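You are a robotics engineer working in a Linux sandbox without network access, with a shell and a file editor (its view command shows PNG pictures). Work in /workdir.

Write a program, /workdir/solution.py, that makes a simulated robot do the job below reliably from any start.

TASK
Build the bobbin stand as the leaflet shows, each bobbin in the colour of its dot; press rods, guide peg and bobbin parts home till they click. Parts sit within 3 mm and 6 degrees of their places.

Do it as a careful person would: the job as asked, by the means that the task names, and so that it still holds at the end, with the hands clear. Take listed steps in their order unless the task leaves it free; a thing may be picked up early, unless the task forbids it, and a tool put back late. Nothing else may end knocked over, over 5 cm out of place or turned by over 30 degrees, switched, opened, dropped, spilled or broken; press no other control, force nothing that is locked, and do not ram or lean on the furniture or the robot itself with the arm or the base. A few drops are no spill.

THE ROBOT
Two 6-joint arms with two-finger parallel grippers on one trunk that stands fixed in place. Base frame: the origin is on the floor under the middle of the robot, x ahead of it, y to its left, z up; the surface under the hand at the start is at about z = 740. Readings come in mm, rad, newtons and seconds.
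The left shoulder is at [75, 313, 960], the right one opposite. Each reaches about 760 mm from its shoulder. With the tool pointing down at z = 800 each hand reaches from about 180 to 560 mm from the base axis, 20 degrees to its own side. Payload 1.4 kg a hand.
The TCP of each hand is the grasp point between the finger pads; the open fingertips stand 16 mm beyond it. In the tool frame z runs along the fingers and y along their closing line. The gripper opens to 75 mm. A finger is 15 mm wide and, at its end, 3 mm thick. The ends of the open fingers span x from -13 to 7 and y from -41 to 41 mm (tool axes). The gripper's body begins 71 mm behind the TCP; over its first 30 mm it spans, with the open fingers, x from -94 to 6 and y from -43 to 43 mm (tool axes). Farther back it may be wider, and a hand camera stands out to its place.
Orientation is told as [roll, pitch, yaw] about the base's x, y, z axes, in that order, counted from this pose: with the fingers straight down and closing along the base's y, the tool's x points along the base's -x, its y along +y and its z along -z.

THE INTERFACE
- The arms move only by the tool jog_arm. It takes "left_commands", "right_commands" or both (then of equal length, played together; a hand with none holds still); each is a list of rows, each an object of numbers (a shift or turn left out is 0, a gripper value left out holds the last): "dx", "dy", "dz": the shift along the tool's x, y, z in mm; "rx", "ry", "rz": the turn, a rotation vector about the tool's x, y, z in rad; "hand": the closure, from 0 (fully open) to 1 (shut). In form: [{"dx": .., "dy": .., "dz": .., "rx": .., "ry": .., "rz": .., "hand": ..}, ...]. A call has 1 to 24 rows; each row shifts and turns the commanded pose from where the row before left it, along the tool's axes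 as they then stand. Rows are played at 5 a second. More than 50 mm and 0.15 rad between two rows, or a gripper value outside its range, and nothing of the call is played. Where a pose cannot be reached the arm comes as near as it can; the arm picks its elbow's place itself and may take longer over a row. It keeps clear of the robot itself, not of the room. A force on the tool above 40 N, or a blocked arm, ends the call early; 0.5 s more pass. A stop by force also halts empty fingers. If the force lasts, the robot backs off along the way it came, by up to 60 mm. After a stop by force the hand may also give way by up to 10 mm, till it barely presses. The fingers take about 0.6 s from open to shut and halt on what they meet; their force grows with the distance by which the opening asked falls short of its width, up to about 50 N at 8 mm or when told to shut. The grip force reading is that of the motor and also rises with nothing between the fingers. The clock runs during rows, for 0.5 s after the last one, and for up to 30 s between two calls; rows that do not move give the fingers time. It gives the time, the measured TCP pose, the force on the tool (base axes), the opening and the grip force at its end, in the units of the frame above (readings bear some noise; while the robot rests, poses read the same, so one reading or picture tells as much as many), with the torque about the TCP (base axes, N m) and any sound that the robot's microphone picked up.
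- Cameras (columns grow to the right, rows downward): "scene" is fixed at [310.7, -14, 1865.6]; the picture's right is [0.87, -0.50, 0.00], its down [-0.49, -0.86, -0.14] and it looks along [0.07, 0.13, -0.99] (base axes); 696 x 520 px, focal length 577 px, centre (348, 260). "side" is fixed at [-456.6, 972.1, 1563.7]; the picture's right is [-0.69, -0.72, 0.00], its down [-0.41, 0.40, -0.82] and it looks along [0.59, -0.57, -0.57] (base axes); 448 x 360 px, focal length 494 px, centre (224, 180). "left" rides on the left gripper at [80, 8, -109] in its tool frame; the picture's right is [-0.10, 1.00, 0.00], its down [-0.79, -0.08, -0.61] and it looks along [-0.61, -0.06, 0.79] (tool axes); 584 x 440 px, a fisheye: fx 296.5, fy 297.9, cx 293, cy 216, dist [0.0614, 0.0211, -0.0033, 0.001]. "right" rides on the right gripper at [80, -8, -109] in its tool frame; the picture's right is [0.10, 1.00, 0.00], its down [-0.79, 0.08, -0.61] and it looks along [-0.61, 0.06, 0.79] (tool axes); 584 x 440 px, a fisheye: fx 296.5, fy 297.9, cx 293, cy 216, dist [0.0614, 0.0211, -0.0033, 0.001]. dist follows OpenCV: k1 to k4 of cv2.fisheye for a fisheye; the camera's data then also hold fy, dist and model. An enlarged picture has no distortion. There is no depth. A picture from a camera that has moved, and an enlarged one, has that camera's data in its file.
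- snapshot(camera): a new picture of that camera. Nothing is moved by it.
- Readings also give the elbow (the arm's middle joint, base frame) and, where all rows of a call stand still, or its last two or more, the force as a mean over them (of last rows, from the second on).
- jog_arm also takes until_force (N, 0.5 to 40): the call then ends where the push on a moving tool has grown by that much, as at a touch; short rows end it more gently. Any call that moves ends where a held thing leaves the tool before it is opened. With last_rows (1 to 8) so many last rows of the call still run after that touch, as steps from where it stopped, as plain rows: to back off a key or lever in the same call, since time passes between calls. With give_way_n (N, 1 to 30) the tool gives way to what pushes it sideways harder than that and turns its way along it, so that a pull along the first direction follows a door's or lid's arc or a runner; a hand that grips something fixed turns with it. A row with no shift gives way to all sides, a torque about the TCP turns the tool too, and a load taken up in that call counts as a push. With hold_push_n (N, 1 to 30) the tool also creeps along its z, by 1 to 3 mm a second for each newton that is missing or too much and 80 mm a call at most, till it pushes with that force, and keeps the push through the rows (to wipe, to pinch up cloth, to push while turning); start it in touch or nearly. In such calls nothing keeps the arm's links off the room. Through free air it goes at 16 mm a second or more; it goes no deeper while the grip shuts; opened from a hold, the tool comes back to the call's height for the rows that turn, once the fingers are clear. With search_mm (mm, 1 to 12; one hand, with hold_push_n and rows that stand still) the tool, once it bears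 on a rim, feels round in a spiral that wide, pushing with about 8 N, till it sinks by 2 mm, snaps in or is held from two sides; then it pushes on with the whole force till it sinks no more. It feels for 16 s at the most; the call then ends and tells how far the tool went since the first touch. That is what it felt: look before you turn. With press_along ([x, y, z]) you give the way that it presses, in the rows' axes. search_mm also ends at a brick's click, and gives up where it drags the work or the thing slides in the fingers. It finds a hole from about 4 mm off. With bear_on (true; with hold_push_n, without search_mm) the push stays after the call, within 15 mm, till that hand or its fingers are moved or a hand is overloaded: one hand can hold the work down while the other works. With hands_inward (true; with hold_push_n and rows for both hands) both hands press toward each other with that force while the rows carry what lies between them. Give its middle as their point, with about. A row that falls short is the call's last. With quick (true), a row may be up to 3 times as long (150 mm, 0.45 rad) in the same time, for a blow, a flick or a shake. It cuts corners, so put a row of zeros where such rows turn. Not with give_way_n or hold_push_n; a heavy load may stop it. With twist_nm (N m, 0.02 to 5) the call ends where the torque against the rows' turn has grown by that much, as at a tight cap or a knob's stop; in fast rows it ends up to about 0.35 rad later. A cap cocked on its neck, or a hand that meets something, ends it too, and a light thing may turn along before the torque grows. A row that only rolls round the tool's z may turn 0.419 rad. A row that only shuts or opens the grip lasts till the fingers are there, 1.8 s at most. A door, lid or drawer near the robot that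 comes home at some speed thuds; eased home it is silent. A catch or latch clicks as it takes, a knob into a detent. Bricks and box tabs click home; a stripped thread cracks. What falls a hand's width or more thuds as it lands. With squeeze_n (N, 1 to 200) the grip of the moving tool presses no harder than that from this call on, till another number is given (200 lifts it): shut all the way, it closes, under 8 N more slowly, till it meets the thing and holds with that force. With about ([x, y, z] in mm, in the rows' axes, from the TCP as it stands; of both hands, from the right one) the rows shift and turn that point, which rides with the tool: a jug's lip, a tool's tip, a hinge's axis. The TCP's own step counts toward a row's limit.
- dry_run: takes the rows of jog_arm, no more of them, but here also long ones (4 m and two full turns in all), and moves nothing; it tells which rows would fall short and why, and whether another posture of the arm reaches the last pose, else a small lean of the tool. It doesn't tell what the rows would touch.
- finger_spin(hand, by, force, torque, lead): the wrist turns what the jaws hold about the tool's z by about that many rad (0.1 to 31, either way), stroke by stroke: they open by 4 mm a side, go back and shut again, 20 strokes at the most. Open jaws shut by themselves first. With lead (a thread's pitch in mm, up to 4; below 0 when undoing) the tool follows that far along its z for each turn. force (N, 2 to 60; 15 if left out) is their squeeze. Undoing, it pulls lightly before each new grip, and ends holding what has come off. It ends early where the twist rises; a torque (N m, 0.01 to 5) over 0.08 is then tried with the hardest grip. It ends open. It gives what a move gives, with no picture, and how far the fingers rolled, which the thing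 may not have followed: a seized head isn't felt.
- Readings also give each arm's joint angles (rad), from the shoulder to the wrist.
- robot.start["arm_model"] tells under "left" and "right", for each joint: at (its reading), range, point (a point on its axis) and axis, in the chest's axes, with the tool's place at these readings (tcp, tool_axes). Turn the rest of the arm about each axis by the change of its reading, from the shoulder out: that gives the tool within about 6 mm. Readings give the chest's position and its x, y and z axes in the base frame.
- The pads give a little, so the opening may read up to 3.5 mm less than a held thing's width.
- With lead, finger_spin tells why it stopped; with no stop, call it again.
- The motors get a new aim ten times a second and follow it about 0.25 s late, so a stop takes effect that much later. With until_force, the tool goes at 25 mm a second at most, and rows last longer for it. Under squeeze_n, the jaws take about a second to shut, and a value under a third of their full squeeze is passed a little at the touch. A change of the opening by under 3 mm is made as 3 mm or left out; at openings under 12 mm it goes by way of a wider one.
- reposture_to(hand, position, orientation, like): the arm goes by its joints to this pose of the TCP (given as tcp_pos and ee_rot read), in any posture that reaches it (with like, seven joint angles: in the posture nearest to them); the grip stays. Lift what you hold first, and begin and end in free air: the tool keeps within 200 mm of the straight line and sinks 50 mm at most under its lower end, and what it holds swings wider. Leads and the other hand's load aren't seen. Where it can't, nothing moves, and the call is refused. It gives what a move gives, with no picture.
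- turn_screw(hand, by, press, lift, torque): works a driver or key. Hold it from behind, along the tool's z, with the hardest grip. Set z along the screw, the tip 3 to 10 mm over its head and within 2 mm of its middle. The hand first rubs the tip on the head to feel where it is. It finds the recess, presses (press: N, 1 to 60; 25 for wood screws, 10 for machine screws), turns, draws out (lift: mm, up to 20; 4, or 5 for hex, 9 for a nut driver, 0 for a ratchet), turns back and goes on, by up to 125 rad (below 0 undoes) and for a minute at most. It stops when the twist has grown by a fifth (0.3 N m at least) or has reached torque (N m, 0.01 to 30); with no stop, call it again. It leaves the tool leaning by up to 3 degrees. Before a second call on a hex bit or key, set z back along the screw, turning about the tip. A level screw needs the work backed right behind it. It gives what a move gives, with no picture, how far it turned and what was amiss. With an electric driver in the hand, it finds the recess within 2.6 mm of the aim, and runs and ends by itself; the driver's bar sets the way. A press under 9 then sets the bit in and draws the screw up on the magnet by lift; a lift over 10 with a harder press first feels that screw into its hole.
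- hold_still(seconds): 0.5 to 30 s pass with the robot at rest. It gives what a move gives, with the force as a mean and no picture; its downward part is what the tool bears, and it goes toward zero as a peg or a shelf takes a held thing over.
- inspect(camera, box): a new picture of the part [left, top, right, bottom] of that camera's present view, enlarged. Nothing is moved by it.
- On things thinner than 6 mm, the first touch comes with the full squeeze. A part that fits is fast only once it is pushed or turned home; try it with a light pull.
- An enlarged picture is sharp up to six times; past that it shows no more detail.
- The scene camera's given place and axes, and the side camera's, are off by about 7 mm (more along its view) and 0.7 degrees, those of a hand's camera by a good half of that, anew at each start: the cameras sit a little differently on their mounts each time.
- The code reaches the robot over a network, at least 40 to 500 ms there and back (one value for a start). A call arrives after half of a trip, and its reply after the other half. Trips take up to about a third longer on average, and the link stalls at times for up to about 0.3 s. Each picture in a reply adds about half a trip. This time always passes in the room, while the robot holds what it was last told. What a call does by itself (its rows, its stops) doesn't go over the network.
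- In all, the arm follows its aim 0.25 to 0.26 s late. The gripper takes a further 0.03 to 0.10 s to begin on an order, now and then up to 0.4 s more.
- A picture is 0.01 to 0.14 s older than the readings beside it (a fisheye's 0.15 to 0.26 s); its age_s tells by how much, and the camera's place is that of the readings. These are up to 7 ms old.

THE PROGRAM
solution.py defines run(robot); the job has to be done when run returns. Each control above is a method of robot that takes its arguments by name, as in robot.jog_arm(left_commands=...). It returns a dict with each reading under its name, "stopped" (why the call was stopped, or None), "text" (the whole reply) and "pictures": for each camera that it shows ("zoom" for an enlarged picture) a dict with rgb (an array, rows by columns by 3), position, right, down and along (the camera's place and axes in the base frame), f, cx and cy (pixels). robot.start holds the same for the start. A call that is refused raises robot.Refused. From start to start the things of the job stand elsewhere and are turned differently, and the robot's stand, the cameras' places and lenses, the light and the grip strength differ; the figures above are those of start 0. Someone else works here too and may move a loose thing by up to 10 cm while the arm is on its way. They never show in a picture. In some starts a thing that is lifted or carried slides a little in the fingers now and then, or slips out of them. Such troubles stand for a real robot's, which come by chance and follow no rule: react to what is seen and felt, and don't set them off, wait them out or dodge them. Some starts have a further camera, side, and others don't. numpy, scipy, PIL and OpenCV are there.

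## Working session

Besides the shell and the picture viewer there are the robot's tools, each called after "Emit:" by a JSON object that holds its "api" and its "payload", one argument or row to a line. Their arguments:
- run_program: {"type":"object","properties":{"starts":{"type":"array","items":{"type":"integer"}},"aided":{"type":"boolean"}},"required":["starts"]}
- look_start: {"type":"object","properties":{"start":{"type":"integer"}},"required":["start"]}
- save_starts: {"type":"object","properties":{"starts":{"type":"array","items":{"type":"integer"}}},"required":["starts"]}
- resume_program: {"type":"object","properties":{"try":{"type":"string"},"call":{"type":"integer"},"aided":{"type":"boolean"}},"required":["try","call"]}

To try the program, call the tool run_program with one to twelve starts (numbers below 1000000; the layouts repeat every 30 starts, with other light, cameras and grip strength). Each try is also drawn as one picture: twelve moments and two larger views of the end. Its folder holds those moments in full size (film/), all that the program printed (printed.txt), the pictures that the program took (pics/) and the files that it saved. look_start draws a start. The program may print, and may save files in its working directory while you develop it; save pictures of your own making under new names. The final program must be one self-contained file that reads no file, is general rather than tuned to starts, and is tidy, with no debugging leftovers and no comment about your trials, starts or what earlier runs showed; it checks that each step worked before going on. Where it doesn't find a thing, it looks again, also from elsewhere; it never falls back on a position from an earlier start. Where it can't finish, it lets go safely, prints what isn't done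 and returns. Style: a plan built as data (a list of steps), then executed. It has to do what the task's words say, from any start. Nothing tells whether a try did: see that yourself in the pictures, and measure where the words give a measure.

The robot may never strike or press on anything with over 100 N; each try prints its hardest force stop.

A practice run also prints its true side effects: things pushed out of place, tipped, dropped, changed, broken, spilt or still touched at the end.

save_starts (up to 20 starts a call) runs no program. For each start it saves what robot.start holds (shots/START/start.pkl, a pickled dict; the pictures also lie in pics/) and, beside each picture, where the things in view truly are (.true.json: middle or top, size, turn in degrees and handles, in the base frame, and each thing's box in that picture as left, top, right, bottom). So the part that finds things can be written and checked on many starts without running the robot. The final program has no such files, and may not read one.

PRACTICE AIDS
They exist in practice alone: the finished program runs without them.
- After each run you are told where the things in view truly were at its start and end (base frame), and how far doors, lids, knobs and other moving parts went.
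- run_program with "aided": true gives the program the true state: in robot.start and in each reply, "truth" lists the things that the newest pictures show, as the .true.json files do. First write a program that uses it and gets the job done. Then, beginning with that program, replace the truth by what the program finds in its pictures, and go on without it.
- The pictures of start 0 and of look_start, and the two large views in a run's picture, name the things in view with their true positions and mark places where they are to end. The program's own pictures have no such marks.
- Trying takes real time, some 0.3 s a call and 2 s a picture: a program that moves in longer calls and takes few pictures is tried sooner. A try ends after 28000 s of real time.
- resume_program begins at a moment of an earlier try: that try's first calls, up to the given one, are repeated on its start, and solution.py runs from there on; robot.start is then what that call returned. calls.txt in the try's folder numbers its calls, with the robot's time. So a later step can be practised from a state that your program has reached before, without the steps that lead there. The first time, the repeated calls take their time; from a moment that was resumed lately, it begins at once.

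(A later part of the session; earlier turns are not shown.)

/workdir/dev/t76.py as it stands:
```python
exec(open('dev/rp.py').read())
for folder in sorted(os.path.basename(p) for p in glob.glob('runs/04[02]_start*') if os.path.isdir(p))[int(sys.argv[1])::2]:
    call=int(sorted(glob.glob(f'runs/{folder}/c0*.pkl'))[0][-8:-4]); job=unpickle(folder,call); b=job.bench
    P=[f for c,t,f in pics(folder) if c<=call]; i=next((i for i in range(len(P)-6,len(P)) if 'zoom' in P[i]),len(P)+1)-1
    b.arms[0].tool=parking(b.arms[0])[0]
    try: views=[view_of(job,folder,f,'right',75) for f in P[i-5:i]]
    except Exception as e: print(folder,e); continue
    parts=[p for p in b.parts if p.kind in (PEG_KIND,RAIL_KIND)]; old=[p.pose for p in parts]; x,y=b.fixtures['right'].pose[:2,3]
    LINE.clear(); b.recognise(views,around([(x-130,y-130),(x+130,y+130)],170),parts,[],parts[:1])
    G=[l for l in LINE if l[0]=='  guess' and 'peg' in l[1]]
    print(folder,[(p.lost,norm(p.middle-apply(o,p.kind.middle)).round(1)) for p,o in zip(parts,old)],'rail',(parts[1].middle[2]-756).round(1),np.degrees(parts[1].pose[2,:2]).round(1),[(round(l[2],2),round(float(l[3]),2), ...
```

```bash
cd /workdir && sed -i "s/\[(round(l\[2\],2),round(float(l\[3\]),2),int(l\[4\]\[2\])) for l in G\[:3\]\]/[(round(l[2]+float(l[3]),2),*apply(inv(b.fixtures['leaflet'].pose),l[4]).astype(int).tolist()) for l in G[:4]]/; s/\[(p.lost,norm.*'rail',(parts\[1\].middle\[2\]-756).round(1),np.degrees(parts\[1\].pose\[2,:2\]).round(1),//" dev/t76.py; (python dev/t76.py 0 > /tmp/a.txt & python dev/t76.py 1 > /tmp/b.txt; wait); cat /tmp/a.txt /tmp/b.txt | sed 's/np.float64//g' | cut -c1-170
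```

```text
040_start30 [(1.82, -390, -257, 12), (1.4, -2, -71, 9), (1.38, -2, -50, 9), (1.34, 0, -67, 8)]
040_start32 [(1.44, -263, -142, 17), (1.27, 7, -54, 10), (1.23, 7, -39, 9), (1.23, 6, -28, 8)]
040_start35 [(1.42, -94, -281, 9), (1.22, -130, -274, 31), (1.21, -126, -272, 20), (1.21, -90, -250, 9)]
040_start39 [(1.55, -325, -251, 12), (1.44, 8, -47, 10), (1.34, 7, -46, 10), (1.33, 7, -20, 11)]
040_start43 [(1.55, -61, -356, 14), (1.25, -74, -377, 15), (1.12, 30, -189, 10), (1.02, -5, -207, 54)]
040_start48 [(1.6, -174, -491, 14), (1.23, -28, -409, 49), (1.18, -167, -515, 14), (1.13, -32, -409, 63)]
042_start61 [(1.7, -131, -424, 12), (1.21, -122, -404, 14)]
042_start65 [(1.45, -97, -284, 10), (1.14, -91, -257, 9), (1.03, 26, -209, 10), (0.95, -92, -256, 11)]
042_start68 [(1.74, -342, -532, 12), (1.35, -351, -509, 14), (1.27, 8, -136, 11), (1.26, 11, -193, 8)]
042_start72 [(1.73, -329, -324, 16), (1.38, 3, -167, 9), (1.33, 1, -177, 10), (1.33, 1, -179, 10)]
042_start75 [(1.71, -98, -322, 12), (1.39, 8, -76, 10), (1.31, 2, -36, 10), (1.31, 4, -47, 10)]
042_start77 [(1.8, -310, -263, 12), (1.16, -336, -244, 14), (1.15, -327, -248, 14), (1.15, -15, -266, 44)]
040_start31 [(1.49, -136, -430, 15), (1.21, -124, -407, 15), (1.1, -58, -420, 25), (1.03, -56, -423, 48)]
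040_start33 [(1.51, -436, -507, 12), (1.14, -155, -211, 60), (1.09, -158, -213, 72), (1.07, -457, -496, 8)]
040_start37 [(1.47, -52, -251, 16), (1.43, 7, -157, 10), (1.38, -65, -257, 46), (1.36, 11, -185, 9)]
040_start41 [(1.85, -327, -451, 11), (1.37, -351, -468, 37), (1.34, -350, -468, 48), (1.31, -350, -468, 26)]
040_start44 [(1.59, -306, -245, 14), (1.43, 13, -187, 9), (1.39, 15, -198, 9), (1.32, 12, -184, 8)]
040_start49 [(1.77, -435, -327, 12), (1.32, -2, -136, 12), (1.29, -5, -182, 8), (1.28, -407, -335, 14)]
042_start64 [(1.76, -361, -324, 12), (1.49, 2, -33, 9), (1.4, 5, -43, 11), (1.36, 11, -187, 9)]
042_start66 [(1.78, -195, -342, 11), (1.29, -189, -321, 16), (1.23, -189, -304, 36), (1.2, -188, -301, 61)]
042_start70 [(1.31, 13, -189, 8), (1.21, 12, -122, 9), (1.19, -3, -144, 42), (1.18, -3, -193, 43)]
042_start73 [(1.55, -57, -357, 15), (1.53, 13, -24, 9), (1.46, -70, -379, 14), (1.35, 11, -35, 10)]
042_start76 [(1.78, -83, -319, 15), (1.38, -17, 32, 56), (1.38, 0, 71, 10), (1.37, -105, -321, 23)]
042_start78 [(1.66, -180, -473, 14), (1.17, -175, -497, 14), (0.84, -175, -497, 14), (0.83, -179, -440, 14)]
```

```bash
cd /workdir && wc -l src/*.py && ls dev
```

```text
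   165 src/a_geometry.py
   188 src/b_shapes.py
   171 src/c_vision.py
    80 src/d_model.py
   102 src/e_room.py
   205 src/f_arm.py
   153 src/g_find.py
    29 src/gg_yarn.py
   209 src/h_plan.py
    52 src/hh_lies.py
   500 src/i_bench.py
   338 src/j_hands.py
   230 src/k_job.py
  2422 total
__pycache__
base.py
cal.pkl
e1.py
e2.py
e3.py
e4.py
ed.py
fake.py
lib.py
models.pkl
pics.py
plot.py
rp.py
sheet.py
t1.py
t10.py
t11.py
t12.py
t13.py
t14.py
t15.py
t16.py
t17.py
t18.py
t19.py
t2.py
t20.py
t21.py
t22.py
t23.py
t24.py
t25.py
t26.py
t27.py
t28.py
t29.py
t3.py
t30.py
t31.py
t32.py
t33.py
t34.py
t35.py
t36.py
t37.py
t4.py
t40.py
t41.py
t42.py
t43.py
t44.py
t45.py
t46.py
t47.py
t48.py
t5.py
t50.py
t51.py
t52.py
t53.py
t54.py
t55.py
t56.py
t57.py
t58.py
t6.py
t60.py
t61.py
t62.py
t63.py
t64.py
t65.py
t66.py
t67.py
t68.py
t69.py
t7.py
t70.py
t71.py
t72.py
t73.py
t74.py
t75.py
t76.py
t8.py
t9.py
trace.py
truth.py
vis.py
x1.py
x10.py
x11.py
x12.py
x13.py
x14.py
x15.py
x16.py
x2.py
x3.py
x4.py
x5.py
x6.py
x7.py
x8.py
x9.py
xt.py
```

```bash
cd /workdir && cat src/i_bench.py
```

```text
# ----------------------------------------------------------------- the bench

Tray = namedtuple("Tray", "shape template middle wall kinds")
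TRAYS = {"left": Tray(DISC_TRAY, RIM_TEMPLATE, (415, 405), 290, (WHORL_KIND, END_KIND)),
         "right": Tray(CORE_TRAY, RACK_TEMPLATE, (390, -290), 245, (PEG_KIND, ROD_KIND, CORE_KIND, RAIL_KIND))}
PLANK_FEATURES = np.array([*ROD_HOLES, *DOTS, PEG_HOLE, *(PLANK.corners[PLANK.corners[:, 2] == 0])])
ON_TABLE, AT_ANY_HEIGHT = (spread((6, 6, up), (0.02, 0.02, 3)) for up in (0.1, 18))
ABOVE_ALL = 905.0


class Part(Body):
    """A part to be fitted. While it is lost, its pose is the last one known, if any; near is where it is sought first.

    The pose of a core may be the wrong way up until it has been oriented.
    """

    def __init__(self, kind, colour, at=None):
        super().__init__(kind.shape, at, pivot=kind.middle)
        self.kind, self.colour, self.views = kind, colour, []
        self.lost, self.oriented, self.seated = at is None, False, False
        self.near = next(tray.middle for tray in TRAYS.values() if kind in tray.kinds)

    def __str__(self):
        return f"{self.colour or ''} {self.kind.name}".strip()

    @property
    def middle(self):
        return apply(self.pose, self.kind.middle)

    @property
    def whereabouts(self):
        return self.near if self.pose is None else self.middle[:2]

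    @property
    def overturned(self):
        return bool(self.kind.righting) and self.pose[2, 2] < 0.65

    @property
    def spot(self):
        return Spot(self.pose, self.kind.lift)


def around(points, reach):
    points = np.atleast_2d(points)[:, :2]
    return np.array([points.min(0) - reach, points.max(0) + reach])


def still(bodies):
    """Copies of bodies that only hide things."""
    return [Body(b.shape, b.pose) for b in bodies]


class Bench:
    """What is known of the table, and the moves and looks that keep it known. flops are poses of a tool that did not work."""

    def __init__(self, rig, parts):
        self.rig, self.arms, self.parts, self.scene = rig, rig.arms, parts, rig.lens("scene")
        self.plank, self.fixtures, self.flops = None, {"stand": Body(STAND, np.eye(4))}, []
        left, right = (arm.tool[1, 3] for arm in self.arms)
        self.walls = {"right": min(-425, right - 70), "left": max(600, left + 70)}

    def standing(self, *without):
        """All things on the table but the given ones and those in a hand."""
        without = [None, *without, *(arm.held for arm in self.arms)]
        return [b for b in (self.plank, *self.fixtures.values(), *self.parts) if b not in without and b.pose is not None]

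    def built(self):
        return [part for part in self.parts if part.seated]

    def loose(self):
        return [part for part in self.parts if not part.seated and all(part is not arm.held for arm in self.arms)]

    def clutter(self, *without, beside=None, passes=()):
        """All but the given things, beside an arm that stays where it is or passes some poses."""
        points = np.vstack([apply(b.pose, b.shape.skin) for b in self.standing(*without)])
        floor = TRAY if TRAYS.keys() <= self.fixtures.keys() else ABOVE_ALL
        other = np.vstack([beside.points(T) for T in (beside.tool, *passes)]) if beside else []
        return Clutter(points, sorted(self.walls.values()), floor, other, self.rig.berth)

    def support(self, spots):
        """The height of the surface at a spot, or at each of many."""
        tops = [(self.plank, (135, 60), PLANK_TOP)] + [(self.fixtures.get(name), (130, 170), TRAY) for name in TRAYS]
        inside = [((np.abs((spots - b.pose[:2, 3]) @ b.pose[:2, :2]) < size).all(-1), z) for b, size, z in tops if b]
        return np.select(*zip(*inside), TABLE)

    def room_to_press(self, arm, T, point, force):
        """The room (mm) that is left to the robot's body by the pose to aim at for pressing down with a force."""
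        q = arm.model.strained(arm.model.rough(T), point, -force * UP)
        body = apply(self.fixtures["stand"].pose, STAND.skin)
        return min(room_around(body, arm.model.tool(q), arm.model.links(q)[1], 30, None, 10, -30) + 4, 300 * leeway(q))

    def rests(self, part, clear_of=None, lies=None):
        """Free spots on which a part could be set down and that are handy for both arms."""
        points = self.clutter(part).points
        spots = patch(150, 400, 16, 41, (450, 50))
        spots = spots[spots[:, 1] > self.walls["right"] + 120]
        room = cdist(spots, points[points[:, 2] < 950, :2]).min(1)
        effort = np.max([norm(spots - column(side)[:2], axis=1) for side in SIDES.values()], 0) - 3 * np.minimum(room, 80)
        effort[room < 30] = np.inf
        if clear_of:
            effort[norm(spots - clear_of.middle[:2], axis=1) < 170] = np.inf
        for _ in range(12):
            if np.isinf(effort).all():
                return
            x, y = spots[effort.argmin()]
            effort[norm(spots - (x, y), axis=1) < 70] = np.inf
            for lie in lies or (righting(part.kind, part.pose) if part.overturned else LIES[part.kind]):
                for yaw in degrees(0, 360, 40)[:len(lie.yaws)]:
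                    at = flat(x, y, self.support((x, y)), yaw) @ lie.pose
                    if part.shape.gap(apply(inv(at), points), 12) >= 12:
                        yield Spot(at, part.kind.lift)

    def planner(self, part, absent=(), holder=None):
        """A planner for all holds of a part, or for the one that a holder has on it."""
        grasps = part.kind.righting if part.overturned else part.kind.grasps
        holds = [(holder, Grasp(holder.load.pose, holder.width + 1, 0))] if holder else itertools.product(self.arms, grasps)
        return Planner(self, self.clutter(part, *absent), part.kind, list(holds))

    def blockers(self, part):
        """A small set of loose parts without which a part could be taken."""
        near = [p for p in self.loose() if p is not part and not p.lost and norm(p.middle - part.middle) < 220]
        near.sort(key=lambda p: -norm(p.middle[:2] - part.middle[:2]))

        def ease(absent):
            planner = self.planner(part, absent)
            return planner.ease(planner.stances(part.spot))

        enough = ease(near) - 2.5
        for other in list(near):
            if ease([p for p in near if p is not other]) > enough:
                near.remove(other)
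        return near[::-1] if np.isfinite(enough) else []

    # Moving about

    def way_to(self, arm, T, margin, berth=np.inf):
        clutter = self.clutter(beside=arm.other)
        clutter.berth = min(clutter.berth, berth)
        return clutter.route(arm.model, arm.q, arm.posture(T), arm.width, arm.load, margin)

    def make_room(self, arm, *tools):
        """Parks the other arm if it is near one of the tool's poses."""
        points, enough = arm.other.points(arm.other.tool), self.rig.berth + 10
        for T in tools:
            links = arm.model.links(np.nan_to_num(arm.model.rough(T)))[1]
            if room_around(points, T, links, arm.width, arm.load, enough) < enough - 1:
                return self.park(arm.other, *tools)

    def travel(self, arm, T, make_way=True):
        """Takes the tool through free air to the pose T."""
        if make_way:
            self.make_room(arm, T)
        for margin, berth in ((20, np.inf), (12, np.inf), (6, 20), (5, 10)):
            path = self.way_to(arm, T, margin, berth)
            if path:
                return arm.follow(path)
            if make_way:
                self.park(arm.other, T)
        raise Trouble(f"there is no free way for the {arm.name} arm")

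    def set_fingers(self, arm, width):
        """Gives an empty hand an opening, after parking it if the fingers would get near something where it is."""
        clutter = self.clutter()
        slacks = [clutter.slack(arm.model, arm.tool, w, enough=5, least=-50) for w in np.linspace(arm.width, width, 6)]
        if min(slacks) < slacks[0] - 0.5:
            self.park(arm)
        arm.open(width)

    def park(self, arm, *passes):
        """Takes an arm to its own side, clear of the other and of the poses that this will pass."""
        clutter = self.clutter(beside=arm.other, passes=passes)
        for T in parking(arm):
            if clutter.slack(arm.model, T, arm.width, arm.load, 20) >= 19.9:
                if norm(arm.tool[:3, 3] - T[:3, 3]) > 25:
                    self.travel(arm, T, make_way=False)
                return
        raise Trouble(f"the {arm.name} arm cannot get out of the way")

    def overlook(self, arm, spots):
        """Pictures of spots on the table, each from as steeply above as the arm can get."""
        views = []
        for x, y in spots:
            target, clutter = np.array([x, y, TRAY]), self.clutter(beside=arm.other)
            clutter.floor = ABOVE_ALL
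            tools = viewpoints(arm, target, (260, 400), (40, 90), 2000)
            sight = target - (tools @ arm.model.mount)[:, :3, 3]
            effort = np.abs(arm.model.rough(tools) - arm.q).max(1)
            for T in tools[np.argsort(norm(sight[:, :2], axis=1) + 0.5 * norm(sight, axis=1) + 40 * effort)]:
                if clutter.slack(arm.model, T, arm.width, enough=20) >= 20:
                    self.travel(arm, T)
                    views.append(arm.look())
                    break
        return views

    def watch(self, arm, points, passes):
        """Puts the hand where it sees the points beside the other hand, which is at the first of the poses it passes."""
        holder, middle = arm.other, points.mean(0)
        tools = np.r_[[arm.tool], viewpoints(arm, middle, (170, 420), (10, 55), 12000)]
        sight = middle - (tools @ arm.model.mount)[:, :3, 3]
        hopes = 2 * np.abs(unit(sight[:, :2]) @ unit(holder.tool[:2, 1])) - norm(sight, axis=1) / 300 - np.abs(unit(sight)[:, 2])
        hopes[0] += 0.4
        clutter = self.clutter(beside=holder, passes=passes)
        covers = [Body(gripper_shape(round(holder.width)), passes[0]), *self.standing()]
        features, good = apply(self.plank.pose, PLANK_FEATURES), []
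        for i in np.argsort(-np.nan_to_num(hopes, nan=-9)):
            if len(good) >= 60 or len(good) >= 4 and sorted(good)[-4][0] > hopes[i]:
                break
            if clutter.slack(arm.model, tools[i], arm.width, enough=20) >= (20 if i else 12):
                hidden = 1 - in_sight(arm, tools[i], points, covers).mean()
                good.append((hopes[i] - 3 * hidden - 0.1 * max(8 - in_sight(arm, tools[i], features).sum(), 0), i))
        for hope, i in sorted(good, reverse=True)[:6]:
            trace("watch", hope, i, tools[i][:3, 3])  #dev
            path = i and self.way_to(arm, tools[i], 14)
            if path:
                arm.follow(path)
            if path or i == 0:
                return

    # The plank, and the arms' errors

    def align_plank(self, view, near, latitude=ON_TABLE, covers=()):
        """The plank with its edges laid on those in a view, starting from the pose near."""
        plank = Body(PLANK, near, latitude)
        built = [Body(p.shape, near @ inv(self.plank.pose) @ p.pose) for p in self.built()]
        align([view], [plank, *built, *covers], reaches=(14, 5, 3, 2), search=True)
        trace("plank", plank.match, plank.seen)  #dev
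        return plank

    def spot_plank(self, view, region, latitude=ON_TABLE):
        """The plank as a view shows it somewhere in the region, or None."""
        hits = Survey([view]).search(PLANK_TEMPLATE, degrees(0, 360, 4), region)
        found = [(score, self.align_plank(view, flat(x, y, PLANK_TOP, yaw), latitude))
                 for score, x, y, yaw in hits if score >= hits[0][0] - 0.15]
        score, plank = max(found, key=lambda hit: hit[0] + hit[1].match)
        trace("  spotted", score, plank.match, plank.seen)  #dev
        return plank if plank.seen > 60 and plank.match > np.interp(score, (0.5, 0.6, 0.8), (0.72, 0.6, 0.5)) else None

    def find_plank(self):
        """Looks for the plank from above, moving the arms aside if it is not seen in its place; tells whether it has moved.

        The plank's size at first sight sets the height of the camera right.
        """
        for arm in (None, *sorted(self.arms, key=lambda arm: abs(arm.tool[1, 3]))):
            if arm:
                self.park(arm)
            view = self.rig.look("scene", self.scene)
            plank = self.plank and self.align_plank(view, self.plank.pose, covers=sum((a.bulk() for a in self.arms), []))
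            if plank and plank.match > 0.65 and plank.seen > 90:
                break
        else:
            plank = self.spot_plank(view, [(180, -280), (700, 380)], ON_TABLE if self.plank else AT_ANY_HEIGHT)
        if not plank:
            raise Trouble("the plank is not to be seen")
        if not self.plank:
            level = shift(0, 0, PLANK_TOP - plank.pose[2, 3])
            self.scene.camera, plank.pose = level @ self.scene.camera, level @ plank.pose
            self.plank = Body(PLANK, plank.pose)
        move = plank.pose @ inv(self.plank.pose)
        features = apply(self.plank.pose, PLANK_FEATURES)
        trace("  plank moved by", norm(apply(move, features) - features, axis=1).max())  #dev
        if norm(apply(move, features) - features, axis=1).max() < 4:
            return False
        for body in (self.plank, *self.built()):
            body.pose = move @ body.pose
        return True

    def find_leaflet(self):
        x0, y0 = self.plank.pose[:2, 3]
        survey = Survey([self.rig.look("scene", self.scene)])
        score, x, y, yaw = survey.search(LEAFLET_TEMPLATE, degrees(-24, 25, 3), [(x0 + 140, -250), (900, 400)], 1)[0]
        self.fixtures["leaflet"] = Body(LEAFLET, flat(x - 5, y, TABLE, yaw) if score > 0.5 else shift(x0 + 165, y0, TABLE))

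    def fit_mount(self, arm):
        """Finds how the camera sits on the hand from the fingers' edges in its picture; tells how well."""
        view = arm.look()
        fingers, view.riders = Body(finger_outline(arm.width), arm.tool, spread(3, 0.5)), []
        align([view], [fingers], reaches=(20, 6, 3, 2), search=True)
        trace("mount", arm.name, fingers.match, deg(untwist(inv(arm.tool) @ fingers.pose)))  #dev
        return fingers.match, inv(fingers.pose) @ view.camera

    def calibrate(self, arm, count=8):
        """Learns the arm's errors by looking at the plank from unlike postures."""
        self.park(arm.other)
        self.find_plank()
        arm.model.looks, mounts = [], []
        features = apply(self.plank.pose, PLANK_FEATURES)
        tools = viewpoints(arm, self.plank.pose[:3, 3], (240, 400), (25, 88))
        postures = arm.model.rough(tools) * (1.5, 1.5, 1.5, 1, 1, 0.7)
        novelty = 99 - np.abs(tools[:, 2, 3] - 1000) / 100
        clutter = self.clutter(beside=arm.other)
        while len(arm.model.looks) < count:
            i = novelty.argmax()
            if novelty[i] <= 0 or len(mounts) > len(arm.model.looks) + 4:
                raise Trouble(f"the {arm.name} hand cannot make out the plank")
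            novelty[i] = 0
            if in_sight(arm, tools[i], features).sum() < 9 or clutter.slack(arm.model, tools[i], 75, enough=25) < 25:
                continue
            novelty = np.minimum(novelty, norm(postures - postures[i], axis=1))
            self.travel(arm, tools[i])
            mounts.append(self.fit_mount(arm))
            arm.model.mount = max(mounts, key=lambda m: m[0])[1]
            view = arm.look()
            seen = self.spot_plank(view, around(self.plank.pose[:3, 3], 70), spread(8, 3))
            if seen:
                arm.model.learn(arm.q, arm.way, view.camera, seen)
                misfit = arm.model.solve(self.plank.pose)
                trace("calibrate", arm.name, deg(untwist(inv(self.plank.pose) @ seen.pose)), misfit)  #dev
                arm.update()
        if self.find_plank():
            raise Trouble("the plank has moved")
        self.fixtures["stand"].pose = shift(*np.mean([a.model.values[:2] for a in self.arms if a.model.looks], 0), 0)

    # The trays and the loose parts

    def survey(self, arm, spots=(), sought=(), guesses=()):
        """Finds the tray on an arm's side with its parts, and looks for the sought parts at further spots too."""
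        tray, yaws = TRAYS[arm.name], degrees(0, 360, 2)
        covers = [b for b in (self.fixtures["stand"], self.fixtures["leaflet"], self.plank)]
        self.park(arm.other)
        self.set_fingers(arm, 75)
        if arm.name in self.fixtures:
            views, (x, y) = self.overlook(arm, spots), self.fixtures[arm.name].pose[:2, 3]
        else:
            views = self.overlook(arm, patch(0, 80, 1, 2, tray.middle))
            _, x, y, _ = Survey(views, covers).search(tray.template, yaws, around(tray.middle, 170), 1)[0]
        views += self.overlook(arm, np.add([(-100, 100), (-100, -100), (80, -100), (80, 100)], (x, y)))
        score, x, y, yaw = Survey(views, covers).search(tray.template, yaws, around(tray.middle, 220), 1)[0]
        found = Body(tray.shape, flat(x, y, TABLE, yaw), spread((4, 4, 0.5), (0.1, 0.1, 1.5)))
        fit(views, found, covers)
        trace("tray", score, found.match, x, y, np.degrees(yaw))  #dev
        if score < 0.4 or found.match < 0.5:
            raise Trouble(f"the {arm.name} tray is not to be seen")
        if arm.name not in self.fixtures:
            self.walls[arm.name] = arm.side * max(arm.side * y + tray.wall, 420)
        self.fixtures[arm.name] = Body(tray.shape, found.pose)
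        region = around([(x - 130, y - 130), (x + 130, y + 130), *spots], 170)
        if tray.shape is CORE_TRAY:
            guesses = [*guesses, *(Part(ROD_KIND, None, found.pose @ shift(*hole)) for hole in RACK_HOLES)]
        parts = [p for p in self.loose() if p in sought or p.kind in tray.kinds
                 and (p.lost or ((p.middle[:2] > region[0]) & (p.middle[:2] < region[1])).all())]
        unsure = [part for part in parts if part in sought or part.kind is PEG_KIND]
        self.recognise(views, region, parts, guesses, unsure)
        for part in unsure:
            if not part.lost:
                self.examine(arm, part)

    def recognise(self, views, region, parts, guesses, unsure):
        """Gives each of the parts the best place in the region at which its colours and edges show.

        The unsure parts may lie in any of their variant ways.
        """
        covers = still([*self.fixtures.values(), *self.built()])
        survey = Survey(views, covers, lambda spots: np.maximum(self.support(spots) - TRAY, 0))
        scored = [(1.0, guess) for guess in guesses]
        for kind, colour in dict.fromkeys((p.kind, p.colour) for p in parts):
            odd = any((p.kind, p.colour) == (kind, colour) for p in unsure)
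            for lie in LIES[kind] + ODD_LIES[kind] * odd:
                for score, x, y, yaw in survey.search(lie.template, lie.yaws, region, 3, colour):
                    at = flat(x, y, self.support((x, y)), yaw) @ lie.pose
                    scored += [(score, Part(kind, colour, at @ v)) for v in VARIANTS[kind][:None if odd else 1] if score > 0.5]
        for _, guess in scored:
            guess.spread = guess.kind.probe(guess.pose, (4, 4, 3), {PEG_KIND: 10, ROD_KIND: 2}.get(guess.kind, 5)).spread
            fit(views, guess, covers)
        for part in parts:
            part.lost = True
        for score, guess in sorted(scored, key=lambda s: -s[0] - s[1].match):
            part = next((p for p in parts if p.lost and str(p) == str(guess)), None)
            taken = any(norm(p.middle - guess.middle) < 22 for p in self.parts if not p.lost)
            if not taken: trace("  guess", str(guess), score, guess.match, guess.middle, "taken" if taken else "" if part else "spare")  #dev
            if part and not taken and guess.match > 0.45:
                part.pose, part.lost, part.oriented, part.views = guess.pose, False, False, []
        show("survey", views, [*(Body(p.shape, p.pose, 1) for p in parts if not p.lost), *covers])  #dev

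    def nearest_first(self, part):
        return sorted(self.arms, key=lambda arm: norm(part.whereabouts - column(arm.side)[:2]))

    def hunt(self, part, guesses):
        """Looks for a lost part near where it last was, then all over the table."""
        arms = self.nearest_first(part)
        rounds = [(arms[0], ring(70, part.whereabouts, 3))]
        rounds += [(arm, patch(150, 230, 3, 3, (400, 220 * arm.side))) for arm in arms]
        for arm, spots in rounds:
            self.survey(arm, spots, [part], copy.deepcopy(guesses))
            if not part.lost:
                return
        raise Trouble(f"the {part} is not to be found")

    def examine(self, arm, part):
        """Tells from close looks at its sides in which of its variant ways a part lies."""
        box, covers = part.middle + 1.25 * (apply(part.pose, part.shape.corners) - part.middle), still(self.standing(part))
        looks = [(arm.look(), arm.look(box)) for _ in itertools.islice(self.side_views(arm, part), 2 + (part.kind is RAIL_KIND))]
        probes = [part.kind.probe(part.pose @ v, (4, 4, 3), 8) for v in VARIANTS[part.kind]]
        for probe, (views, reach) in itertools.product(probes, zip(zip(*looks), (12, 20))):
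            views = [copy.copy(view) for view in views]
            align(views, [probe, *covers], [([view], spread(0.8, 0.2)) for view in views[1:]], (reach, 6, 3), search=True)
        best = max(probes, key=lambda probe: evidence(probe, 0.5) if part.kind is RAIL_KIND else probe.match)
        trace("examine", str(part), np.array([p.match for p in probes]), deg(untwist(inv(part.pose) @ best.pose)), best.pose[:3, 2])  #dev
        if looks: show("examine", [look[1] for look in looks], [best])  #dev
        part.pose, part.lost = best.pose, bool(looks) and best.match < 0.4

    def side_views(self, arm, part):
        """Takes the hand to one view of a part's side after another."""
        self.park(arm.other)
        tools, clutter = viewpoints(arm, part.middle, (190, 330), (20, 90)), self.clutter(beside=arm.other)
        sight, axis = part.middle - (tools @ arm.model.mount)[:, :3, 3], part.pose[:3, :3] @ part.kind.axis
        effort = np.abs(arm.model.rough(tools) - arm.q).max(1)
        costs = 3 * (unit(sight) @ axis) ** 2 + norm(sight, axis=1) / 200 - 0.5 * np.abs(unit(sight)[:, 2]) + 0.2 * effort
        while np.isfinite(costs).any():
            i = costs.argmin()
            costs[i] = np.inf
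            side = part.middle - 12 * unit(sight[i]) + np.outer(np.linspace(-24, 24, 7), axis)
            if clutter.slack(arm.model, tools[i], arm.width, enough=20) < 20 or not in_sight(arm, tools[i], side, self.standing(part)).all():
                continue
            path = self.way_to(arm, tools[i], 14)
            costs += 2 * np.exp(-(norm(unit(sight) - unit(sight[i]), axis=1) / 0.5) ** 2)
            if path:
                arm.follow(path)
                yield

    def orient(self, core):
        """Tells a core's top from its foot, looking from several sides if need be."""
        arm, evidence, turns = self.nearest_first(core)[0], np.zeros(2), (np.eye(4), core.kind.flip)
        for _ in itertools.islice(self.side_views(arm, core), 5):
            self.relocate(arm, core)
            likeness = np.array([yarn_likeness(core.views[-1], core.pose @ turn) for turn in turns])
            trace("orient", str(core), likeness)  #dev
            evidence += np.maximum(likeness - 3, 0) ** 2
            core.oriented = np.ptp(evidence) > 9
            if core.oriented:
                break
        core.pose = core.pose @ turns[evidence.argmax()]

    def relocate(self, arm, part):
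        """Finds a part again from nearby; it is lost if it is not where it was."""
        middle, part.lost = part.middle, True
        self.look_round(arm, part)
        self.sharpen(arm, part, 3, 5)
        if norm(part.middle - middle) > 12:
            raise Trouble(f"the {part} is not where it was")
        part.lost = False

    def sharpen(self, arm, part, mm, turn):
        """Corrects the pose of a part from an enlarged picture."""
        view = arm.look(apply(part.pose, part.shape.corners))
        probe = part.kind.probe(part.pose, mm, turn)
        bodies, older = [probe, *still(self.standing(part))], part.views[-2:]
        align([view], bodies, reaches=(24, 8, 3), search=True)
        match = probe.match
        align([view, *older], bodies, [([v], spread(0.8, 0.2)) for v in older], reaches=(8, 3, 2))
        trace("sharpen", str(part), match, probe.match, probe.seen, deg(untwist(inv(part.pose) @ probe.pose)))  #dev
        show("sharpen", [view], bodies)  #dev
        if match < 0.4:
            raise Trouble(f"the {part} is not where it was")
        part.pose = probe.pose
        part.views.append(view)

    def look_round(self, arm, part):
        """Finds a part again from nearby, and makes sure that the loose parts around it have stayed in place."""
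        view = arm.look()
        probe = part.kind.probe(part.pose, (6, 6, 2.5), 6)
        align([view], [probe, *still(self.standing(part))], reaches=(24, 8, 3), search=True)
        trace("round", probe.match, probe.seen, probe.pose[:3, 3] - part.pose[:3, 3])  #dev
        part.pose = probe.pose
        for other in self.loose():
            if other is not part and not other.lost and norm(other.middle - part.middle) < 180:
                probe = other.kind.probe(other.pose, 3, 2)
                align([view], [probe, *still(self.standing(other))], reaches=(12, 4, 2), search=True)
                trace("  neighbour", str(other), probe.match, probe.seen)  #dev
                if probe.seen > 40 and probe.match < 0.3:
                    other.lost = True
                    raise Trouble(f"the {other} is not where it was")

    def measure(self, part, at, focus):
        """Aligns both hands' cameras with the stand, and a part that is near the pose at with both."""
        groups = {arm: [arm.look(), arm.look(focus)] for arm in self.arms}
        stand = [Body(b.shape, b.pose, FIXED) for b in (self.plank, *self.built())]
        probe = Body(part.shape, at, None, part.kind.middle)
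        for arm, group in groups.items():
            told, latitude = group[0].camera, spread(2.5, 0.5) if arm.fix is UNFIXED else spread(1, 0.25)
            align(group[:1], [*stand, probe], [(group, latitude)], reaches=(14 if arm.fix is UNFIXED else 6, 4), search=True)
            change = untwist(inv(told) @ group[0].camera)
            if change @ np.linalg.solve(latitude, change) > 20:
                trace("  implausible", arm.name, deg(change))  #dev
                group[0].camera = group[1].camera = told
            if arm.held:
                probe.pose = at = group[0].camera @ inv(told) @ at
        probe.spread, views = spread(1.5, 2), sum(groups.values(), [])
        align(views, [*stand, probe], [(group, spread(0.7, 0.15)) for group in groups.values()], reaches=(16, 6, 3, 2), search=True)
        if any(arm.held for arm in self.arms):
            probe = slid(views, part.kind, probe, probe.pose if probe.match > 0.45 else at, still(stand))
        trace("measure", probe.match, probe.seen, stand[0].match, stand[0].seen, *(deg(untwist(inv(a.tool) @ g[0].camera @ inv(a.model.mount))).round(1) for a, g in groups.items()))  #dev
        show("measure", views, [*stand, probe])  #dev
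        found = sum(b.match * b.seen for b in stand) > 0.35 * sum(b.seen for b in stand)
        for arm, group in groups.items():
            arm.update(group[0].camera @ inv(arm.tool @ arm.model.mount) @ arm.fix if found and probe.match > 0.45 else UNFIXED)
        if not found:
            raise Trouble("the stand is not where it was")
        return probe
```

```bash
cd /workdir && cat dev/t76.py && cat src/g_find.py && grep -n "LEAFLET" src/*.py
```

```text
exec(open('dev/rp.py').read())
for folder in sorted(os.path.basename(p) for p in glob.glob('runs/04[02]_start*') if os.path.isdir(p))[int(sys.argv[1])::2]:
    call=int(sorted(glob.glob(f'runs/{folder}/c0*.pkl'))[0][-8:-4]); job=unpickle(folder,call); b=job.bench
    P=[f for c,t,f in pics(folder) if c<=call]; i=next((i for i in range(len(P)-6,len(P)) if 'zoom' in P[i]),len(P)+1)-1
    b.arms[0].tool=parking(b.arms[0])[0]
    try: views=[view_of(job,folder,f,'right',75) for f in P[i-5:i]]
    except Exception as e: print(folder,e); continue
    parts=[p for p in b.parts if p.kind in (PEG_KIND,RAIL_KIND)]; old=[p.pose for p in parts]; x,y=b.fixtures['right'].pose[:2,3]
    LINE.clear(); b.recognise(views,around([(x-130,y-130),(x+130,y+130)],170),parts,[],parts[:1])
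    G=[l for l in LINE if l[0]=='  guess' and 'peg' in l[1]]
    print(folder,[(round(l[2]+float(l[3]),2),*apply(inv(b.fixtures['leaflet'].pose),l[4]).astype(int).tolist()) for l in G[:4]],flush=True)


# ------------------------------------------------------------ finding things

COLOURS = ("orange", "teal", "purple")
CELL = 2.0
FIELD = np.array([[100.0, -650.0], [900.0, 820.0]])


def ramp(value, low, high):
    return np.clip((value - low) / (high - low), 0, 1)


def tones(view):
    """Logarithmic redness, blueness and brightness of each pixel."""
    r, g, b = np.log(cv2.GaussianBlur(view.rgb, (0, 0), 0.6) + 8).transpose(2, 0, 1)
    return np.dstack([r - g, b - g, np.max([r, g, b], 0)])


def mat_tone(view):
    """The tones of the green table mat, which serve as this picture's white balance."""
    x, y = np.meshgrid(np.arange(260, 620, 5.0), np.arange(-400, 650, 5.0))
    pixels = view.project(np.stack([x, y, 0 * x + TABLE], -1))
    seen = view.sample(tones(view), pixels[view.shows(pixels)])
    seen = seen[seen[:, 2] > np.percentile(seen[:, 2], 70) - 0.6]
    return np.median(seen[np.argsort(seen[:, 0] + seen[:, 1])[:len(seen) // 3 + 1]], 0)


def materials(view):
    """For each material, how much each pixel looks like it (0 to 1)."""
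    red, blue, bright = np.float32(tones(view) - view.mat).transpose(2, 0, 1)
    on_mat = (np.hypot(red, blue) < 0.03) & (np.abs(bright) < 0.5)
    bright = bright - np.median(np.r_[bright[on_mat], np.zeros(3000, np.float32)])
    burnt = ramp(view.rgb, 238, 252).transpose(2, 0, 1)
    hot, yellow = red + 0.3 * burnt[0] - 0.1 * burnt[1], 0.1 * burnt[1] - blue
    grey = np.maximum(ramp(np.hypot(red - 0.09, blue - 0.05), 0.24, 0.14), burnt.min(0))
    wide, narrow = (cv2.getStructuringElement(cv2.MORPH_ELLIPSE, (n, n)) for n in (29, 13))
    streak = cv2.morphologyEx(bright, cv2.MORPH_CLOSE, narrow) - cv2.morphologyEx(bright, cv2.MORPH_OPEN, narrow)
    return {"orange": ramp(hot, 0.28, 0.42) * ramp(blue, -0.05, -0.18),
            "teal": ramp(red, -0.15, -0.35),
            "purple": ramp(blue, 0.18, 0.35) * ramp(red, 0.1, 0.25),
            "beech": ramp(hot + yellow, 0.12, 0.3) * ramp(yellow, 0.02, 0.12) * ramp(red, 0.55, 0.4) * ramp(bright, -0.3, 0.1),
            "walnut": ramp(red, 0.08, 0.2) * ramp(np.abs(blue + 0.05), 0.3, 0.2),
            "white": grey * ramp(bright, 0.1, 0.6),
            "ivory": grey * ramp(bright, 0.0, 0.3) * ramp(cv2.morphologyEx(bright, cv2.MORPH_TOPHAT, wide), 0.08, 0.25),
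            "steel": grey * np.maximum(ramp(streak, 0.08, 0.25), ramp(red, 0.1, 0.16)),
            "lit": ramp(bright, -0.75, -0.55)}


def unhidden(view, bodies):
    """A mask of the pixels that none of the bodies covers."""
    mask = np.ones(view.rgb.shape[:2], np.float32)
    for body in bodies:
        for _, corners in body.shape.pieces:
            corners = apply(body.pose, corners)
            if apply(inv(view.camera), corners)[:, 2].min() > 10:
                cv2.fillConvexPoly(mask, cv2.convexHull(view.project(corners).astype(np.int32)), 0)
    return mask


class Survey:
    """Maps of the table from above, one for each material and height, merged from several views.

    relief tells how much higher than elsewhere things lie at some spots.
    """

    def __init__(self, views, covers=(), relief=lambda spots: 0.0):
        self.views, self.sources, self.maps = views, [], {}
        for view in views:
            looks = materials(view)
            looks["lit"] *= unhidden(view, (*view.hands, *covers))
            self.sources.append((view, looks))
        self.grid = np.stack(np.meshgrid(*(np.arange(*span, CELL) for span in FIELD.T), indexing="ij"), -1)
        self.relief = relief(self.grid) + np.zeros(self.grid.shape[:2])

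    def map(self, material, height):
        if (material, height) not in self.maps:
            points = np.dstack([self.grid, self.relief + height])
            total, weight = 0.0, 0.02
            for view, looks in self.sources:
                pixels, rays = view.project(points), points - view.camera[:3, 3]
                lit, value = view.sample(np.dstack([looks["lit"], looks[material]]), pixels).transpose(2, 0, 1)
                distance = norm(rays, axis=-1)
                share = lit * view.shows(pixels) * np.minimum(view.focal[0] / distance, 1) * (rays[..., 2] / distance) ** 4
                total, weight = total + share * value, weight + share
            self.maps[material, height] = np.pad(np.float32(total / weight), 150)
        return self.maps[material, height]

    def search(self, template, yaws, region=FIELD, count=3, own=None):
        """The best places (score, x, y, yaw) of a template: rows of material (None: own), height, points, weight."""
        (x0, y0), (x1, y1) = ((np.clip(region, *FIELD) - FIELD[0]) / CELL).astype(int)
        scores = np.zeros((len(yaws), x1 - x0, y1 - y0), np.float32)
        for score, yaw in zip(scores, yaws):
            for material, height, points, weight in template:
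                image = self.map(material or own, height)
                steps = np.rint(points @ rot(UP * yaw)[:2, :2].T / CELL).astype(int) + 150
                score += sum(image[x0 + i:x1 + i, y0 + j:y1 + j] for i, j in steps) * (weight / len(points))
        best, found = scores.max(0), []
        for _ in range(count):
            i, j = np.unravel_index(best.argmax(), best.shape)
            found.append((float(best[i, j]), *self.grid[x0 + i, y0 + j], yaws[scores[:, i, j].argmax()]))
            cv2.circle(best, (int(j), int(i)), 12, -9, -1)
        return found


def ring(radius, at=(0, 0), n=16):
    return circle(0, radius, n)[0][:, :2] + at[:2]


def patch(x, y, nx, ny, at=(0, 0)):
    return np.array(list(itertools.product(np.linspace(-x, x, nx), np.linspace(-y, y, ny)))) + at


def border(x, y, nx, ny, at=(0, 0)):
    return np.r_[patch(x, y, nx, 2, at), patch(x, y, 2, ny + 2, at)[np.arange(2 * ny + 4) % (ny + 2) % (ny + 1) > 0]]


def degrees(*span):
    return np.radians(np.arange(*span))


PLANK_TEMPLATE = [("walnut", PLANK_TOP, border(128, 53, 10, 4), 0.5), ("walnut", PLANK_TOP, border(147, 72, 10, 4), -0.5)]
PLANK_TEMPLATE += [(colour, PLANK_TOP, ring(radius, dot, 6), weight) for colour, dot in zip(COLOURS, DOTS)
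                   for radius, weight in ((4, 0.2), (16, -0.2))]
RIM_TEMPLATE = [("beech", 750.0, border(127.5, 167.5, 14, 16), 1.3), ("beech", 750.0, border(141, 181, 7, 8), -1)]
RACK_TEMPLATE = [("beech", 768.0, patch(86, 8, 12, 2, (0, 120)), 0.4)] + [(*row[:3], row[3] * 0.6) for row in RIM_TEMPLATE]
LEAFLET_TEMPLATE = [("white", TABLE + up * 0.866, patch(0, 200, 1, 12, (up / 2, 0)), weight)
                    for up, weight in ((8, 0.6), (60, 0.4))] + [("white", TABLE, patch(0, 200, 1, 12, (-15, 0)), -1)]


def fit(views, body, covers):
    """Aligns a body with the three views that show it best."""
    counts = [len(visible_edges(view, body, covers)[0]) for view in views]
    best = [copy.copy(views[i]) for i in np.argsort(counts)[::-1][:3]]
    align(best[:1], [body, *covers], reaches=(12, 5), search=True)
    align(best, [body, *covers], [([view], spread(1.0, 0.25)) for view in best[1:]], reaches=(7, 3, 2))
    return body.match


def evidence(body, doubt=0.3):
    """How many more of its edge points an aligned body has found than it might by chance."""
    return body.seen * (body.match - doubt)


def slid(views, kind, probe, at, covers=()):
    """The probe, or one that has slid along its axis from the pose at if the views clearly show that."""
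    ways = [way for way in (kind.axis, -kind.axis) if at[2, :3] @ way < 0.3]
    slides = itertools.product(ways, range(10, int(np.ptp(kind.shape.corners @ kind.axis) / 3), 6))
    others = [Body(kind.shape, at @ shift(*way * mm), spread(2.2, 2), probe.pivot) for way, mm in slides]
    for other in others:
        align(views, [other, *covers], reaches=(20, 6, 3, 2), search=True)
    if others: trace("  slides", np.array([evidence(body, 0.3 if body is probe else 0.38) for body in [probe, *others]]).round())  #dev
    return max([probe, *others], key=lambda body: evidence(body, 0.3 if body is probe else 0.38))
src/b_shapes.py:178:LEAFLET = Shape().hull([(x, y, z) for x, z in ((0, 0), (150, 260), (200, 0)) for y in (-210, 210)])
src/g_find.py:127:LEAFLET_TEMPLATE = [("white", TABLE + up * 0.866, patch(0, 200, 1, 12, (up / 2, 0)), weight)
src/i_bench.py:272:        score, x, y, yaw = survey.search(LEAFLET_TEMPLATE, degrees(-24, 25, 3), [(x0 + 140, -250), (900, 400)], 1)[0]
src/i_bench.py:273:        self.fixtures["leaflet"] = Body(LEAFLET, flat(x - 5, y, TABLE, yaw) if score > 0.5 else shift(x0 + 165, y0, TABLE))
```

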